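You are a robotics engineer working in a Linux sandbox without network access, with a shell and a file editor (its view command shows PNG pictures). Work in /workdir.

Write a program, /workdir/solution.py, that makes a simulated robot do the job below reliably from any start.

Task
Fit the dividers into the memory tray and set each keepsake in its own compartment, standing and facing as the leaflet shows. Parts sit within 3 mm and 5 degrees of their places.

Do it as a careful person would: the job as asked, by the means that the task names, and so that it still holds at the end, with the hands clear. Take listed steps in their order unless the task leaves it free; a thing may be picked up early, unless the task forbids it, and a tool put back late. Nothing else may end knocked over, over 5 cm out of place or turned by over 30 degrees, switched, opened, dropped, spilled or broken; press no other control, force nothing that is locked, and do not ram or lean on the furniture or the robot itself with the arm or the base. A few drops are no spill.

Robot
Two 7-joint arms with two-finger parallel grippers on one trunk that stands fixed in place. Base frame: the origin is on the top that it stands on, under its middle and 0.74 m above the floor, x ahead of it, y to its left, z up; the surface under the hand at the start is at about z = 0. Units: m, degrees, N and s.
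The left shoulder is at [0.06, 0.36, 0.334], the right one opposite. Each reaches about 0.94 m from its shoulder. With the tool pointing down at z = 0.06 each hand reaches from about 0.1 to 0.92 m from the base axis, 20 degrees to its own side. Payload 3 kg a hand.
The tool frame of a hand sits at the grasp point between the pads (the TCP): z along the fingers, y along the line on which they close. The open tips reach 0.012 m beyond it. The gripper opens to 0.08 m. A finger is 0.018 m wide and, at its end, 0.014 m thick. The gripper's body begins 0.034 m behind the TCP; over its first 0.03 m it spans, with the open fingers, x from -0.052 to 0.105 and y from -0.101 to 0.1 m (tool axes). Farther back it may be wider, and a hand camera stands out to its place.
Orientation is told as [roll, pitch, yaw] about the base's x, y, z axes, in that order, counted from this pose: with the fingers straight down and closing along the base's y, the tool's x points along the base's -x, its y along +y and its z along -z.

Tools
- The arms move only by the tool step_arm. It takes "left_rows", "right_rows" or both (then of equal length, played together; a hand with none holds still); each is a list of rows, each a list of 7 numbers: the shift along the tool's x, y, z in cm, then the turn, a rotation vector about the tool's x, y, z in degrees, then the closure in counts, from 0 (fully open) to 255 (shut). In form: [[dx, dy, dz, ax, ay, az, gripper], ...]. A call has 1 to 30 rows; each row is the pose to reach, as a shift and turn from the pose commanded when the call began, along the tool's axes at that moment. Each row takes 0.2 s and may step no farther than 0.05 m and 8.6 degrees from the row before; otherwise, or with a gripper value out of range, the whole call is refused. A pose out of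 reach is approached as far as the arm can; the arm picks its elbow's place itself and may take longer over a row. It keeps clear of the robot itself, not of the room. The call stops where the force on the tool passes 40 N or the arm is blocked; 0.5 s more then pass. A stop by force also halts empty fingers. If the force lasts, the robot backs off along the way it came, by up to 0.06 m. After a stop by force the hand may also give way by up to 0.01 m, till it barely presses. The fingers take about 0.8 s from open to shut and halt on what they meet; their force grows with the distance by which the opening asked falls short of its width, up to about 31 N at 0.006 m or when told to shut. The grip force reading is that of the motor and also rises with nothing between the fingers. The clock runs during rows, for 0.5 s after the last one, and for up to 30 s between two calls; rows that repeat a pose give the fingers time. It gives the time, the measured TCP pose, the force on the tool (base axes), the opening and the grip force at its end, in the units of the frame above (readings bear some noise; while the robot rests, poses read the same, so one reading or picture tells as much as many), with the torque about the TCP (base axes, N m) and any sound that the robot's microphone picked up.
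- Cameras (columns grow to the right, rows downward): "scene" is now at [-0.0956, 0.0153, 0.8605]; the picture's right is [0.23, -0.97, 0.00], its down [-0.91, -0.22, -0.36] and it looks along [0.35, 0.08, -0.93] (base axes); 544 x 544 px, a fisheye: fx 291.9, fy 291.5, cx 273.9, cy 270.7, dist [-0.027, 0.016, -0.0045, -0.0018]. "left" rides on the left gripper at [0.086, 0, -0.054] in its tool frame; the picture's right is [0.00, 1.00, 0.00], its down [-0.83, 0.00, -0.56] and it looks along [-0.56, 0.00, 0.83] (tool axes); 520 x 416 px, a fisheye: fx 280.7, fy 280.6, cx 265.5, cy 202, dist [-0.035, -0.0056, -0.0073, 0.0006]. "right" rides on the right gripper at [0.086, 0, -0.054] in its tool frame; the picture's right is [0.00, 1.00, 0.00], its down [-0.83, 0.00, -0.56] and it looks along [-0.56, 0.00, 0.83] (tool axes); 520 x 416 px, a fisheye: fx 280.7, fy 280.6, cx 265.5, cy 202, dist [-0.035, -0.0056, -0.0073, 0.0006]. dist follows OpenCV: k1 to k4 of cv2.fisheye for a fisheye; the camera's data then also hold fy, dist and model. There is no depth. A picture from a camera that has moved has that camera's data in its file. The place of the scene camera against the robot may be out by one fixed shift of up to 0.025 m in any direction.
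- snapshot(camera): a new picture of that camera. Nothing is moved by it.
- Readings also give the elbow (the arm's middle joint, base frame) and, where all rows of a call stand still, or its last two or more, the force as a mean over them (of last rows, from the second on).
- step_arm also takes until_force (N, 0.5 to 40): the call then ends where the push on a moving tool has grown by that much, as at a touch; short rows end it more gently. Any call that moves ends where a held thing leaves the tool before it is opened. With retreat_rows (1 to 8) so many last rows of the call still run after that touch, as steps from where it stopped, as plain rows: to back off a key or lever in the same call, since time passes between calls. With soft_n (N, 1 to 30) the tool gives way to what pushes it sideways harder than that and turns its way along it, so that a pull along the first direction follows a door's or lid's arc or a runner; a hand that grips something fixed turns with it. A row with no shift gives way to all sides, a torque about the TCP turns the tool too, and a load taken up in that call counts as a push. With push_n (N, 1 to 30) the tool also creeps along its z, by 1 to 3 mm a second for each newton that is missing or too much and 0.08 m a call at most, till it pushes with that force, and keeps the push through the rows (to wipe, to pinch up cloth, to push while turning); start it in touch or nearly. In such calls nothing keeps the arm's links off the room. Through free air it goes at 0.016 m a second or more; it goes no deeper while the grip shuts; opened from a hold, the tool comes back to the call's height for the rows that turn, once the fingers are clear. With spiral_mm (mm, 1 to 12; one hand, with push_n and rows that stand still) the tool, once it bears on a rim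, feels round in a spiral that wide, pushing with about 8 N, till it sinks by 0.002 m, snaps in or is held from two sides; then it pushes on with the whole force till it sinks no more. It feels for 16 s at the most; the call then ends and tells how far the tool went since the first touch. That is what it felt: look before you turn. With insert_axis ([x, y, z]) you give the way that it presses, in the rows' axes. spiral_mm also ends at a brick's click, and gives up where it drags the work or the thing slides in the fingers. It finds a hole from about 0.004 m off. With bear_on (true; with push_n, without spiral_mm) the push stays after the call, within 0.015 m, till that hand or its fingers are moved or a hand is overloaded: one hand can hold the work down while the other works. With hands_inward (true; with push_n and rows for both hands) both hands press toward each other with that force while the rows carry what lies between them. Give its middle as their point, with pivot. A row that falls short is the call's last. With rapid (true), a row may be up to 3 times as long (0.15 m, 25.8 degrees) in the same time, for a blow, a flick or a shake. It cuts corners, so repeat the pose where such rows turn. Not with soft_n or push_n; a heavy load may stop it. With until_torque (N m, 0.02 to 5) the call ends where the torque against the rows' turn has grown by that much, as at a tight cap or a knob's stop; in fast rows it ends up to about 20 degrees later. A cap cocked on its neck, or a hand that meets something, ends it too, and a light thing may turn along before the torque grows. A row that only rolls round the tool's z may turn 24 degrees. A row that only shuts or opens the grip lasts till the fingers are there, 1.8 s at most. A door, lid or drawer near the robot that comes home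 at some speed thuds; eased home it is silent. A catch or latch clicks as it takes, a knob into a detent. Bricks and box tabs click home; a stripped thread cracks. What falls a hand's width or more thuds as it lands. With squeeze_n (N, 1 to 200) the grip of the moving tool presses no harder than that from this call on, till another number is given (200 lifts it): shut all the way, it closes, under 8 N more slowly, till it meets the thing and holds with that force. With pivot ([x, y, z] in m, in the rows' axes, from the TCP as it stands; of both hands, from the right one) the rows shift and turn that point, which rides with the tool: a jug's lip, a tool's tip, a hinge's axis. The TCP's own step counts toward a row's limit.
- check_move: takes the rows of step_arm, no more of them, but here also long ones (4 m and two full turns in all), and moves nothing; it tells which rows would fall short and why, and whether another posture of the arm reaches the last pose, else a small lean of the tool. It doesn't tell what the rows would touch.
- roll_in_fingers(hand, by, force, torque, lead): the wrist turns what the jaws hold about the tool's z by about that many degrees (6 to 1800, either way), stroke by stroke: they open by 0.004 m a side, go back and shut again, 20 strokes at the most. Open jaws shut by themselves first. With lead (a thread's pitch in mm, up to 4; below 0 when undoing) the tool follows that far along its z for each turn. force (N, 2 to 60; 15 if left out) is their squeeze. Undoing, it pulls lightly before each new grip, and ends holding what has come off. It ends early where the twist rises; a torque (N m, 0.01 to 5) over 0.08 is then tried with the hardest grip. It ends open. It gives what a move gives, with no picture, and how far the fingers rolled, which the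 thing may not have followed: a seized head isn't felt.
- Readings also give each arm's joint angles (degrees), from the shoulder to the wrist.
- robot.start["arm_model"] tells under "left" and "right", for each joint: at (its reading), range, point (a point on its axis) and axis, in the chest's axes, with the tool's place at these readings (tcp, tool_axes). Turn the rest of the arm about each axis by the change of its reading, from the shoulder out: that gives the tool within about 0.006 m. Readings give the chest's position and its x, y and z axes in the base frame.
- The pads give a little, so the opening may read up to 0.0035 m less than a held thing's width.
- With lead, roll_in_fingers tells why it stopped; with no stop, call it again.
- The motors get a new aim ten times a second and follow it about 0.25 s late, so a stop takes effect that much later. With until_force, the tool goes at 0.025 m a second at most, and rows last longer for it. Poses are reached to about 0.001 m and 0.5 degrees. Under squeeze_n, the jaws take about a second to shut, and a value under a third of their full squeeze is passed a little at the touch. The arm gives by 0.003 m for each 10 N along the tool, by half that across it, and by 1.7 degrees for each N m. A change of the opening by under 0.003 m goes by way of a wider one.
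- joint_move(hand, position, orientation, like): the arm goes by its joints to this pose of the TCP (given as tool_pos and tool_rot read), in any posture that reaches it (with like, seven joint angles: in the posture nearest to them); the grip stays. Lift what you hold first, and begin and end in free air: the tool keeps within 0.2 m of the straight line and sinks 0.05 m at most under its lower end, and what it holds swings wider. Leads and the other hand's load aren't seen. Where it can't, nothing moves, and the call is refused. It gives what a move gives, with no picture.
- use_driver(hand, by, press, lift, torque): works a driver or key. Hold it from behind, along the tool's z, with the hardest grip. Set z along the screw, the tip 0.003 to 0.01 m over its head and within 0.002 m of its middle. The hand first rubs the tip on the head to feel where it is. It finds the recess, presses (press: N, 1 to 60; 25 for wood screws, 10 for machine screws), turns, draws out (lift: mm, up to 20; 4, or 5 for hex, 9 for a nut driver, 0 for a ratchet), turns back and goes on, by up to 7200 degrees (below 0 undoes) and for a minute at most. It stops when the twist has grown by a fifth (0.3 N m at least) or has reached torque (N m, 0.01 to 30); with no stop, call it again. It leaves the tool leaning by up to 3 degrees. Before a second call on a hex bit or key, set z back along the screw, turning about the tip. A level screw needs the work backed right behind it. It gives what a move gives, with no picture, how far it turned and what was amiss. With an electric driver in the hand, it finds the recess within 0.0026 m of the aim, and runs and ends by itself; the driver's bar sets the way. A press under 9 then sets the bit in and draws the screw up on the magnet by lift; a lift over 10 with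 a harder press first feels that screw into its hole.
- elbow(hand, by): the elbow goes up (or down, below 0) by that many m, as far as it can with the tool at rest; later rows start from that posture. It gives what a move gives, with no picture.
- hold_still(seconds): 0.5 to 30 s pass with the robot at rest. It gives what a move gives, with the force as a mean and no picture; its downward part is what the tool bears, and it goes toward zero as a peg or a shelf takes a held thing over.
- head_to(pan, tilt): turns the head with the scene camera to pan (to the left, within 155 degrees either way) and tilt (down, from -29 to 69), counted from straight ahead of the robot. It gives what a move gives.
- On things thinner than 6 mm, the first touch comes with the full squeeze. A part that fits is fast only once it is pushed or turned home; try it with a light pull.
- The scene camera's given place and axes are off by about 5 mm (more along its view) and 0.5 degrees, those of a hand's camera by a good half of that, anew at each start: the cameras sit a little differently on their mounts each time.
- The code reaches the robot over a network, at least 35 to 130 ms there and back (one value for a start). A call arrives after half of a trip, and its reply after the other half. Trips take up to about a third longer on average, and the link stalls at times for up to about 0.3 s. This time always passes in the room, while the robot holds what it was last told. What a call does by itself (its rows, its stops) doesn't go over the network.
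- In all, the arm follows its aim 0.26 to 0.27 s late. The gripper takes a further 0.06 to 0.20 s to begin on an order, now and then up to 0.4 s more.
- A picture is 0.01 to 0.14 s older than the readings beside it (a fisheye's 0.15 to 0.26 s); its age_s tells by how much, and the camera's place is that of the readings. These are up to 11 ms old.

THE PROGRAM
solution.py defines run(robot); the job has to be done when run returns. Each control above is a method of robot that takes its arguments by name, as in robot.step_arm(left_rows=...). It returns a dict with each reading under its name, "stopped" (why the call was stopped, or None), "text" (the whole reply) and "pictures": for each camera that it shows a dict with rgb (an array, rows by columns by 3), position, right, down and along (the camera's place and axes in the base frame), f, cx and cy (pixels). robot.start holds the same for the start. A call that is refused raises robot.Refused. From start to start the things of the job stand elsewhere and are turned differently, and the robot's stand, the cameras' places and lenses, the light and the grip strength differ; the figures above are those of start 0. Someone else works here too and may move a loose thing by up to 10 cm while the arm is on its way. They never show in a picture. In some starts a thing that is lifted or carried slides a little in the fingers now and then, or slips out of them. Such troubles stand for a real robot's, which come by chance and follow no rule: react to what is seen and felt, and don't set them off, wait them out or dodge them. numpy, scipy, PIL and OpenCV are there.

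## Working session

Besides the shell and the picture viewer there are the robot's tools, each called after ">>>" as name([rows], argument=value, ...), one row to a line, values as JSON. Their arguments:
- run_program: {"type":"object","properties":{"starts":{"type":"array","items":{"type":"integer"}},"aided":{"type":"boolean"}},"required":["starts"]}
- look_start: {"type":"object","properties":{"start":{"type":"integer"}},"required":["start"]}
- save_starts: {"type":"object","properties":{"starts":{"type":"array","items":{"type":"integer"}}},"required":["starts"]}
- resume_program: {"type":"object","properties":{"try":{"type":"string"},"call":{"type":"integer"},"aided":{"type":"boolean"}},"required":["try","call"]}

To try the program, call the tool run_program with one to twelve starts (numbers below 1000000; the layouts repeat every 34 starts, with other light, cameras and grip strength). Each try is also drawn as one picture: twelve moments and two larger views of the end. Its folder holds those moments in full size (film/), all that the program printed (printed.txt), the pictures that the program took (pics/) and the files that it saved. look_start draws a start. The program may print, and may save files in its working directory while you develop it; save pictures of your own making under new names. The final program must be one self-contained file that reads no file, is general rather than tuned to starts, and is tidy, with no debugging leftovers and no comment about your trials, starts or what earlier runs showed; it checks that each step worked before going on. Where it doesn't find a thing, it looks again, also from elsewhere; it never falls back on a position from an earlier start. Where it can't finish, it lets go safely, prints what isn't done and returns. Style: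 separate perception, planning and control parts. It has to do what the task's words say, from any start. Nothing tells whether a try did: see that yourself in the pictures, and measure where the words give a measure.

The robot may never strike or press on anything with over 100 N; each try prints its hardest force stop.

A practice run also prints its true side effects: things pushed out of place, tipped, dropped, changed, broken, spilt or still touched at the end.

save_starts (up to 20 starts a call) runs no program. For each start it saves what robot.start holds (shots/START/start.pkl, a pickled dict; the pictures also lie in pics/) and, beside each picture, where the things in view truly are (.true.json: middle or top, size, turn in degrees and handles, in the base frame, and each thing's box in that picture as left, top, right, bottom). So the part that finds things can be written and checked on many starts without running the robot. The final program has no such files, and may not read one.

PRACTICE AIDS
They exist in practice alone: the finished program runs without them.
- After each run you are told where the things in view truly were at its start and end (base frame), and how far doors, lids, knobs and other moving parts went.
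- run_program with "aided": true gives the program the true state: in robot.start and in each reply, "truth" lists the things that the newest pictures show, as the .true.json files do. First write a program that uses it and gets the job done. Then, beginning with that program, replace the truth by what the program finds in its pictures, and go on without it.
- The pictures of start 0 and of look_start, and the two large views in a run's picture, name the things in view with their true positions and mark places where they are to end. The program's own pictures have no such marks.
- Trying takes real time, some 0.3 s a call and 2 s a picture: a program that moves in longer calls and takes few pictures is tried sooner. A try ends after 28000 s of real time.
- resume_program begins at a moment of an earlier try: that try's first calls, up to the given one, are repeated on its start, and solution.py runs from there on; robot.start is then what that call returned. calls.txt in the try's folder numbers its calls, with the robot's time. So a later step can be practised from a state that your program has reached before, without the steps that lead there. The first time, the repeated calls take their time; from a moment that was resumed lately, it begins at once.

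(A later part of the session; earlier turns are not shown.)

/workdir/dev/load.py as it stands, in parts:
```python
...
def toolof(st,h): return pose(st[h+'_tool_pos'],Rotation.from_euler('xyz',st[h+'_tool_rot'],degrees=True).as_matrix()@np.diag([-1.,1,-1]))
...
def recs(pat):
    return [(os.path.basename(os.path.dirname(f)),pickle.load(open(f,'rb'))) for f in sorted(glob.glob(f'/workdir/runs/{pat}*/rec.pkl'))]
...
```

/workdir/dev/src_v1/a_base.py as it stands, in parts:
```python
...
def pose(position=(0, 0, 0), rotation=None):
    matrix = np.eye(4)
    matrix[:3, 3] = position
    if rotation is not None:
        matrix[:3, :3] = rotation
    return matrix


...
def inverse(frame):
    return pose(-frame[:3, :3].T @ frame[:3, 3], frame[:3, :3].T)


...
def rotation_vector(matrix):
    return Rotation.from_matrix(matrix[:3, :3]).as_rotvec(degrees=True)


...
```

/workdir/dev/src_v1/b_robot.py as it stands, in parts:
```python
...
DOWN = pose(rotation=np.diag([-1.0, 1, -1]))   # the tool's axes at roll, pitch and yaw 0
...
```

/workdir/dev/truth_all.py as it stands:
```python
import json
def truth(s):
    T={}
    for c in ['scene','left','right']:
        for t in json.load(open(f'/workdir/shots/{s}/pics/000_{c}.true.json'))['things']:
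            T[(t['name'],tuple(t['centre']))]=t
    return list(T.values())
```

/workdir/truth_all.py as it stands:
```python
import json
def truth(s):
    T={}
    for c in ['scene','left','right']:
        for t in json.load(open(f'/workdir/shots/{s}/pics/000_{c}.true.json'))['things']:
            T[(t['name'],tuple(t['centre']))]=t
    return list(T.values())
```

>>> run_program(starts=[0])

```text
start 0: the program ran to its end; ended at 156 s after 157 calls; force stops 0; side effects: none; picture: runs/015_start0/film.png
truly, at the start (base frame, m): memory tray middle [0.322, 0.126, 0.017], turned -90.0 degrees; long divider middle [0.416, 0.465, 0.018], turned -61.0 degrees; long divider middle [0.452, 0.486, 0.018], turned -61.0 degrees; short divider middle [0.306, 0.404, 0.018], turned -61.0 degrees; short divider middle [0.343, 0.424, 0.018], turned -61.0 degrees; short divider middle [0.379, 0.445, 0.018], turned -61.0 degrees; beach photo block middle [0.51, -0.023, 0.009], turned 32.0 degrees; yellow star middle [0.535, -0.155, 0.008], turned -66.0 degrees; toy lighthouse middle [0.491, 0.121, 0.023], turned 137.0 degrees; toy boat middle [0.278, -0.289, 0.015], turned 113.0 degrees; brass compass middle [0.328, -0.093, 0.008], turned -16.0 degrees; toy beach hut middle [0.285, -0.197, 0.017], turned -138.0 degrees; sand bottle middle [0.102, 0.152, 0.021], turned -15.0 degrees; sunset photo block middle [0.045, -0.185, 0.009], turned -150.0 degrees; toy pail middle [0.156, 0.018, 0.014], turned -79.0 degrees; tray leaflet middle [0.675, 0.107, 0.133], turned -94.0 degrees
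truly, at the end (base frame, m): memory tray middle [0.322, 0.126, 0.017], turned -90.0 degrees; long divider middle [0.416, 0.465, 0.018], turned -61.0 degrees; long divider middle [0.452, 0.486, 0.018], turned -61.0 degrees; short divider middle [0.306, 0.404, 0.018], turned -61.0 degrees; short divider middle [0.343, 0.424, 0.018], turned -61.0 degrees; short divider middle [0.379, 0.445, 0.018], turned -61.0 degrees; beach photo block middle [0.51, -0.023, 0.009], turned 32.0 degrees; yellow star middle [0.535, -0.155, 0.008], turned -66.0 degrees; toy lighthouse middle [0.491, 0.121, 0.023], turned 137.0 degrees; toy boat middle [0.278, -0.289, 0.015], turned 113.0 degrees; brass compass middle [0.328, -0.093, 0.008], turned -16.0 degrees; heart keepsake middle [0.09, -0.006, 0.008], turned -97.0 degrees; toy beach hut middle [0.285, -0.197, 0.017], turned -138.0 degrees; sand bottle middle [0.102, 0.152, 0.021], turned -15.0 degrees; sunset photo block middle [0.045, -0.185, 0.009], turned -150.0 degrees; toy pail middle [0.156, 0.018, 0.014], turned -79.0 degrees
[157] rz  -0.0 -0.0 -0.0 -0.0  0.3  0.3  0.3  0.8  0.8  0.8  0.8  0.8  1.3  1.3  1.3  1.3  1.3  1.3  1.3  1.3  0.8  0.8  0.8  0.8  0.8  0.3  0.3  0.3  0.3  0.3 -0.2 | real 86 {'step_arm': 85}
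```

```bash
cd /workdir; cut -d' ' -f2- runs/015_start0/notes.txt
```

```text
axis 0
cmd  0.0  0.2  0.4  0.6  0.8  1.0  1.2  1.4  1.6  1.8  2.0  2.2  2.4  2.6  2.8  3.0  2.8  2.6  2.4  2.2  2.0  1.8  1.6  1.4  1.2  1.0  0.8  0.6  0.4  0.2  0.0
x   -1.1  0.0 -0.1 -0.1 -0.1  1.3  1.2  1.2  1.2  1.2  2.1  2.1  2.1  2.1  3.2  3.1  3.2  3.2  3.2  3.2  1.9  2.0  2.0  1.2  1.2  1.2  1.2  1.2  0.2  0.1  0.1
y    1.0  1.4  1.4  1.4  1.4  0.8  0.7  0.8  0.8  0.8  0.7  0.7  0.7  0.7  1.0  1.0  1.0  1.0  1.0  1.0  0.8  0.8  0.8  0.5  0.5  0.5  0.5  0.5  0.2  0.1  0.2
z    0.2  0.1  0.1  0.1  0.1 -0.2 -0.2 -0.2 -0.2 -0.2 -0.1 -0.1 -0.1 -0.1 -0.4 -0.3 -0.4 -0.4 -0.4 -0.3 -0.1 -0.1 -0.1 -0.2 -0.2 -0.2 -0.2 -0.2  0.7 -0.3 -0.2
rx  -0.2 -0.2 -0.2 -0.2 -0.2 -0.2 -0.2 -0.2 -0.2 -0.2 -0.2 -0.2 -0.2 -0.2 -0.2 -0.2 -0.2 -0.2 -0.2 -0.2 -0.2 -0.2 -0.2 -0.2 -0.2 -0.2 -0.2 -0.2 -0.2 -0.2 -0.2
ry  -0.1 -0.1 -0.1 -0.1 -0.1 -0.1 -0.1 -0.1 -0.1 -0.1 -0.1 -0.1 -0.1 -0.1 -0.1 -0.1 -0.1 -0.1 -0.1 -0.1 -0.1 -0.1 -0.1 -0.1 -0.1 -0.1 -0.1 -0.1 -0.1 -0.1 -0.1
rz   0.0  0.0  0.0  0.0  0.0  0.0  0.0  0.0  0.0  0.0  0.0  0.0  0.0  0.0  0.0  0.0  0.0  0.0  0.0  0.0  0.0  0.0  0.0  0.0  0.0  0.0  0.0  0.0  0.0  0.0  0.0
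axis 1
cmd  0.0  0.2  0.4  0.6  0.8  1.0  1.2  1.4  1.6  1.8  2.0  2.2  2.4  2.6  2.8  3.0  2.8  2.6  2.4  2.2  2.0  1.8  1.6  1.4  1.2  1.0  0.8  0.6  0.4  0.2  0.0
x    0.1  0.1  0.1  0.2  0.2 -0.1 -0.1 -0.1 -0.3 -0.3 -0.3 -0.3 -0.6 -0.5 -0.5 -0.9 -0.9 -0.9 -0.7 -0.7 -0.7 -0.6 -0.3 -0.3 -0.1 -0.1 -0.1  0.2  0.1  0.1  0.1
y    0.2  0.1  0.1  0.2  0.2  1.0  1.0  1.0  2.2  2.1  2.2  2.2  3.0  3.0  3.0  4.0  4.0  4.0  2.8  2.9  2.9  2.5  1.7  1.7  0.8  0.8  0.8 -0.5 -0.5 -0.5 -0.5
z   -0.2 -0.2 -0.2  0.6  0.6  0.5  0.5  0.5  0.5  0.5  0.5  0.5  0.6  0.6  0.6 -0.3 -0.3 -0.3  0.3  0.3  0.3 -0.2  0.2  0.2 -0.1 -0.1 -0.1 -0.2 -0.2 -0.2 -0.2
rx  -0.2 -0.2 -0.2 -0.2 -0.2 -0.2 -0.2 -0.2 -0.2 -0.2 -0.2 -0.2 -0.2 -0.2 -0.2 -0.2 -0.2 -0.2 -0.2 -0.2 -0.2 -0.2 -0.2 -0.2 -0.2 -0.2 -0.2 -0.2 -0.2 -0.2 -0.2
ry  -0.1 -0.1 -0.1 -0.1 -0.1 -0.1 -0.1 -0.1 -0.1 -0.1 -0.1 -0.1 -0.1 -0.1 -0.1 -0.1 -0.1 -0.1 -0.1 -0.1 -0.1 -0.1 -0.1 -0.1 -0.1 -0.1 -0.1 -0.1 -0.1 -0.1 -0.1
rz   0.0  0.0  0.0  0.0  0.0  0.0  0.0  0.0  0.0  0.0  0.0  0.0  0.0  0.0  0.0  0.0  0.0  0.0  0.0  0.0  0.0  0.0  0.0  0.0  0.0  0.0  0.0  0.0  0.0  0.0  0.0
axis 2
cmd  0.0  0.2  0.4  0.6  0.8  1.0  1.2  1.4  1.6  1.8  2.0  2.2  2.4  2.6  2.8  3.0  2.8  2.6  2.4  2.2  2.0  1.8  1.6  1.4  1.2  1.0  0.8  0.6  0.4  0.2  0.0
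x    0.1  0.1  0.1  0.0  0.0  0.0  0.0  0.0  0.0  0.0  0.1  0.1  0.1  0.1  0.1  1.2  1.2  1.2  0.0  0.1  0.0  0.0  0.0  0.0  0.0  0.0  0.1  0.5  0.5  0.5  0.4
y   -0.4 -0.5 -0.4 -0.1 -0.1 -0.1 -0.1 -0.1 -0.1 -0.1  0.0  0.0  0.0 -0.2 -0.2 -0.2 -0.2 -0.2  1.2 -0.2 -0.2 -0.1 -0.1 -0.1 -0.1 -0.1 -0.4  0.5  0.5  0.5  0.4
z   -0.2 -0.2 -0.2  0.9  0.8  0.8  0.8  0.8  0.8  0.8  1.7  1.7  1.7  2.8  2.7  2.5  2.5  2.5  2.7  2.6  1.6  1.7  1.7  1.7  1.7  1.7  0.6  0.5  0.6  0.6 -0.6
rx  -0.2 -0.2 -0.2 -0.2 -0.2 -0.2 -0.2 -0.2 -0.2 -0.2 -0.2 -0.2 -0.2 -0.2 -0.2 -0.2 -0.2 -0.2 -0.2 -0.2 -0.2 -0.2 -0.2 -0.2 -0.2 -0.2 -0.2 -0.2 -0.2 -0.2 -0.2
ry  -0.1 -0.1 -0.1 -0.1 -0.1 -0.1 -0.1 -0.1 -0.1 -0.1 -0.1 -0.1 -0.1 -0.1 -0.1 -0.1 -0.1 -0.1 -0.1 -0.1 -0.1 -0.1 -0.1 -0.1 -0.1 -0.1 -0.1 -0.1 -0.1 -0.1 -0.1
rz   0.0  0.0  0.0  0.0  0.0  0.0  0.0  0.0  0.0  0.0  0.0  0.0  0.0  0.0  0.0  0.0  0.0  0.0  0.0  0.0  0.0  0.0  0.0  0.0  0.0  0.0  0.0  0.0  0.0  0.0  0.0
axis 3
cmd  0.0  0.1  0.2  0.3  0.4  0.5  0.6  0.7  0.8  0.9  1.0  1.1  1.2  1.3  1.4  1.5  1.4  1.3  1.2  1.1  1.0  0.9  0.8  0.7  0.6  0.5  0.4  0.3  0.2  0.1  0.0
x    0.4  0.3  0.4  0.4  0.4  0.4  0.4  0.4  0.4  0.4  0.4  0.4  0.0  0.0  0.1 -0.2 -0.2  0.1  0.1  0.1  0.1  0.1  0.3  0.3  0.3  0.0  0.1  0.1  0.1  0.1  0.1
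y    0.4  0.4  0.3  0.3  0.3  0.3  0.3  0.2  0.2  0.2  0.2  0.2 -0.1  0.0  0.0  1.0  1.0 -0.1 -0.1 -0.1  0.0  0.0 -1.0 -0.9 -0.9  0.2  0.3  0.3  0.3  0.3  0.3
z   -0.5 -0.6 -0.6 -0.6 -0.6 -0.6 -0.6 -0.6 -0.6 -0.6 -0.6 -0.6 -0.7 -0.8  0.5 -0.6 -0.6  0.3  0.3  0.3  0.3  0.3  0.6  0.5  0.5  0.2  0.2  0.2  0.2  0.2  0.2
rx  -0.2 -0.2  0.4  0.4  0.4  0.4  0.4  0.8  0.8  0.8  0.8  0.8  1.3  1.3  1.3  1.3  1.3  1.3  1.3  1.3  0.8  0.8  0.8  0.8  0.8  0.3  0.4  0.4  0.4  0.4  0.4
ry  -0.1 -0.1  0.0  0.0  0.0  0.0  0.0  0.1  0.1  0.1  0.1  0.1  0.2  0.2  0.2  0.2  0.2  0.2  0.2  0.2  0.1  0.1  0.1  0.1  0.1 -0.0  0.0  0.0  0.0  0.0  0.0
rz   0.0  0.0 -0.0 -0.0 -0.0 -0.0 -0.0 -0.0 -0.0 -0.0 -0.0 -0.0  0.1 -0.0 -0.0 -0.0 -0.0 -0.0 -0.0 -0.0 -0.0 -0.0 -0.0 -0.0 -0.0 -0.0 -0.0 -0.0 -0.0 -0.0 -0.0
axis 5
cmd  0.0  0.1  0.2  0.3  0.4  0.5  0.6  0.7  0.8  0.9  1.0  1.1  1.2  1.3  1.4  1.5  1.4  1.3  1.2  1.1  1.0  0.9  0.8  0.7  0.6  0.5  0.4  0.3  0.2  0.1  0.0
x    0.1  0.0  0.0  0.0  0.0  0.0  0.0 -0.1 -0.2 -0.2 -0.2 -0.2 -0.2 -0.2 -0.2 -0.2 -0.2 -0.2 -0.2 -0.2 -0.2 -0.2 -0.2 -0.2 -0.2 -0.2 -0.2 -0.2 -0.2 -0.2 -0.2
y    0.3  0.3  0.3  0.3  0.3  0.3  0.3  0.2  0.2  0.2  0.3  0.3  0.2  0.2  0.2  0.2  0.2  0.2  0.2  0.2  0.2  0.2  0.2  0.2  0.2  0.2  0.2  0.2  0.2  0.2  0.2
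z    0.2  0.2  0.2  0.2  0.2  0.2  0.2 -0.9  0.0  0.0  0.0  0.0  0.0  0.0  0.0  0.0  0.0  0.0  0.0  0.0 -0.1 -0.1 -0.1 -0.1 -0.1 -0.1 -0.1 -0.1 -0.1 -0.1 -0.2
rx   0.4  0.4  0.4  0.4  0.1  0.1  0.1  0.1  0.1  0.1  0.1  0.1  0.1  0.1  0.1  0.1  0.1  0.1  0.1  0.1  0.1  0.1  0.1  0.1  0.1  0.1  0.1  0.1  0.1  0.1  0.1
ry   0.0  0.0  0.0  0.0 -0.1 -0.1 -0.1 -0.1 -0.1 -0.1 -0.1 -0.1 -0.1 -0.1 -0.1 -0.1 -0.1 -0.1 -0.1 -0.1 -0.1 -0.1 -0.1 -0.1 -0.1 -0.1 -0.1 -0.1 -0.1 -0.1 -0.1
rz  -0.0 -0.0 -0.0 -0.0  0.3  0.3  0.3  0.8  0.8  0.8  0.8  0.8  1.3  1.3  1.3  1.3  1.3  1.3  1.3  1.3  0.8  0.8  0.8  0.8  0.8  0.3  0.3  0.3  0.3  0.3 -0.2
```

```bash
cd /workdir; python - <<'E'
exec(open('/workdir/dev/load.py').read())
E_=[]
for n,L in recs('013'):
    for i,(c,k,r) in enumerate(L):
        if c=='joint_move' and isinstance(r,dict) and k['position'][2]<0.25:
            h=k['hand']; T=pose(k['position'],Rotation.from_euler('xyz',k['orientation'],degrees=True).as_matrix())@DOWN
            e=inverse(T)@toolof(r,h); E_.append([*e[:3,3]*1000,*rotation_vector(e)])
E_=np.array(E_); print(len(E_),E_.mean(0),E_.std(0)); print(np.percentile(np.abs(E_),[50,90,99],axis=0)); print(E_[:12].round(2))
E
```

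```text
246 [ 0.0065 -0.0074  0.0111 -0.0106  0.024   0.0121] [0.3434 0.3059 0.3174 0.1391 0.1357 0.163 ]
[[0.2584 0.1966 0.2    0.1    0.1    0.1002]
 [0.5458 0.4639 0.5    0.2234 0.2001 0.2772]
 [0.8215 0.8575 0.7476 0.3    0.3076 0.4422]]
[[ 0.03  0.32 -0.4  -0.3  -0.    0.  ]
 [ 0.47 -0.13  0.36  0.01 -0.06  0.07]
 [-0.07  0.18  0.19 -0.04 -0.   -0.09]
 [ 0.19  0.26  0.77 -0.22  0.17  0.02]
 [-0.   -0.08 -0.1  -0.   -0.    0.1 ]
 [ 0.14 -0.15  0.33 -0.09  0.11 -0.15]
 [-0.05  0.37  0.4  -0.    0.1   0.1 ]
 [ 0.47 -0.08  0.4   0.1   0.1   0.1 ]
 [ 0.27 -0.31 -0.27 -0.11 -0.23  0.07]
 [-0.04 -0.4   0.06  0.    0.1   0.  ]
 [ 0.19  0.11  0.3   0.   -0.2   0.1 ]
 [-0.27 -0.09 -0.    0.   -0.1   0.  ]]
```

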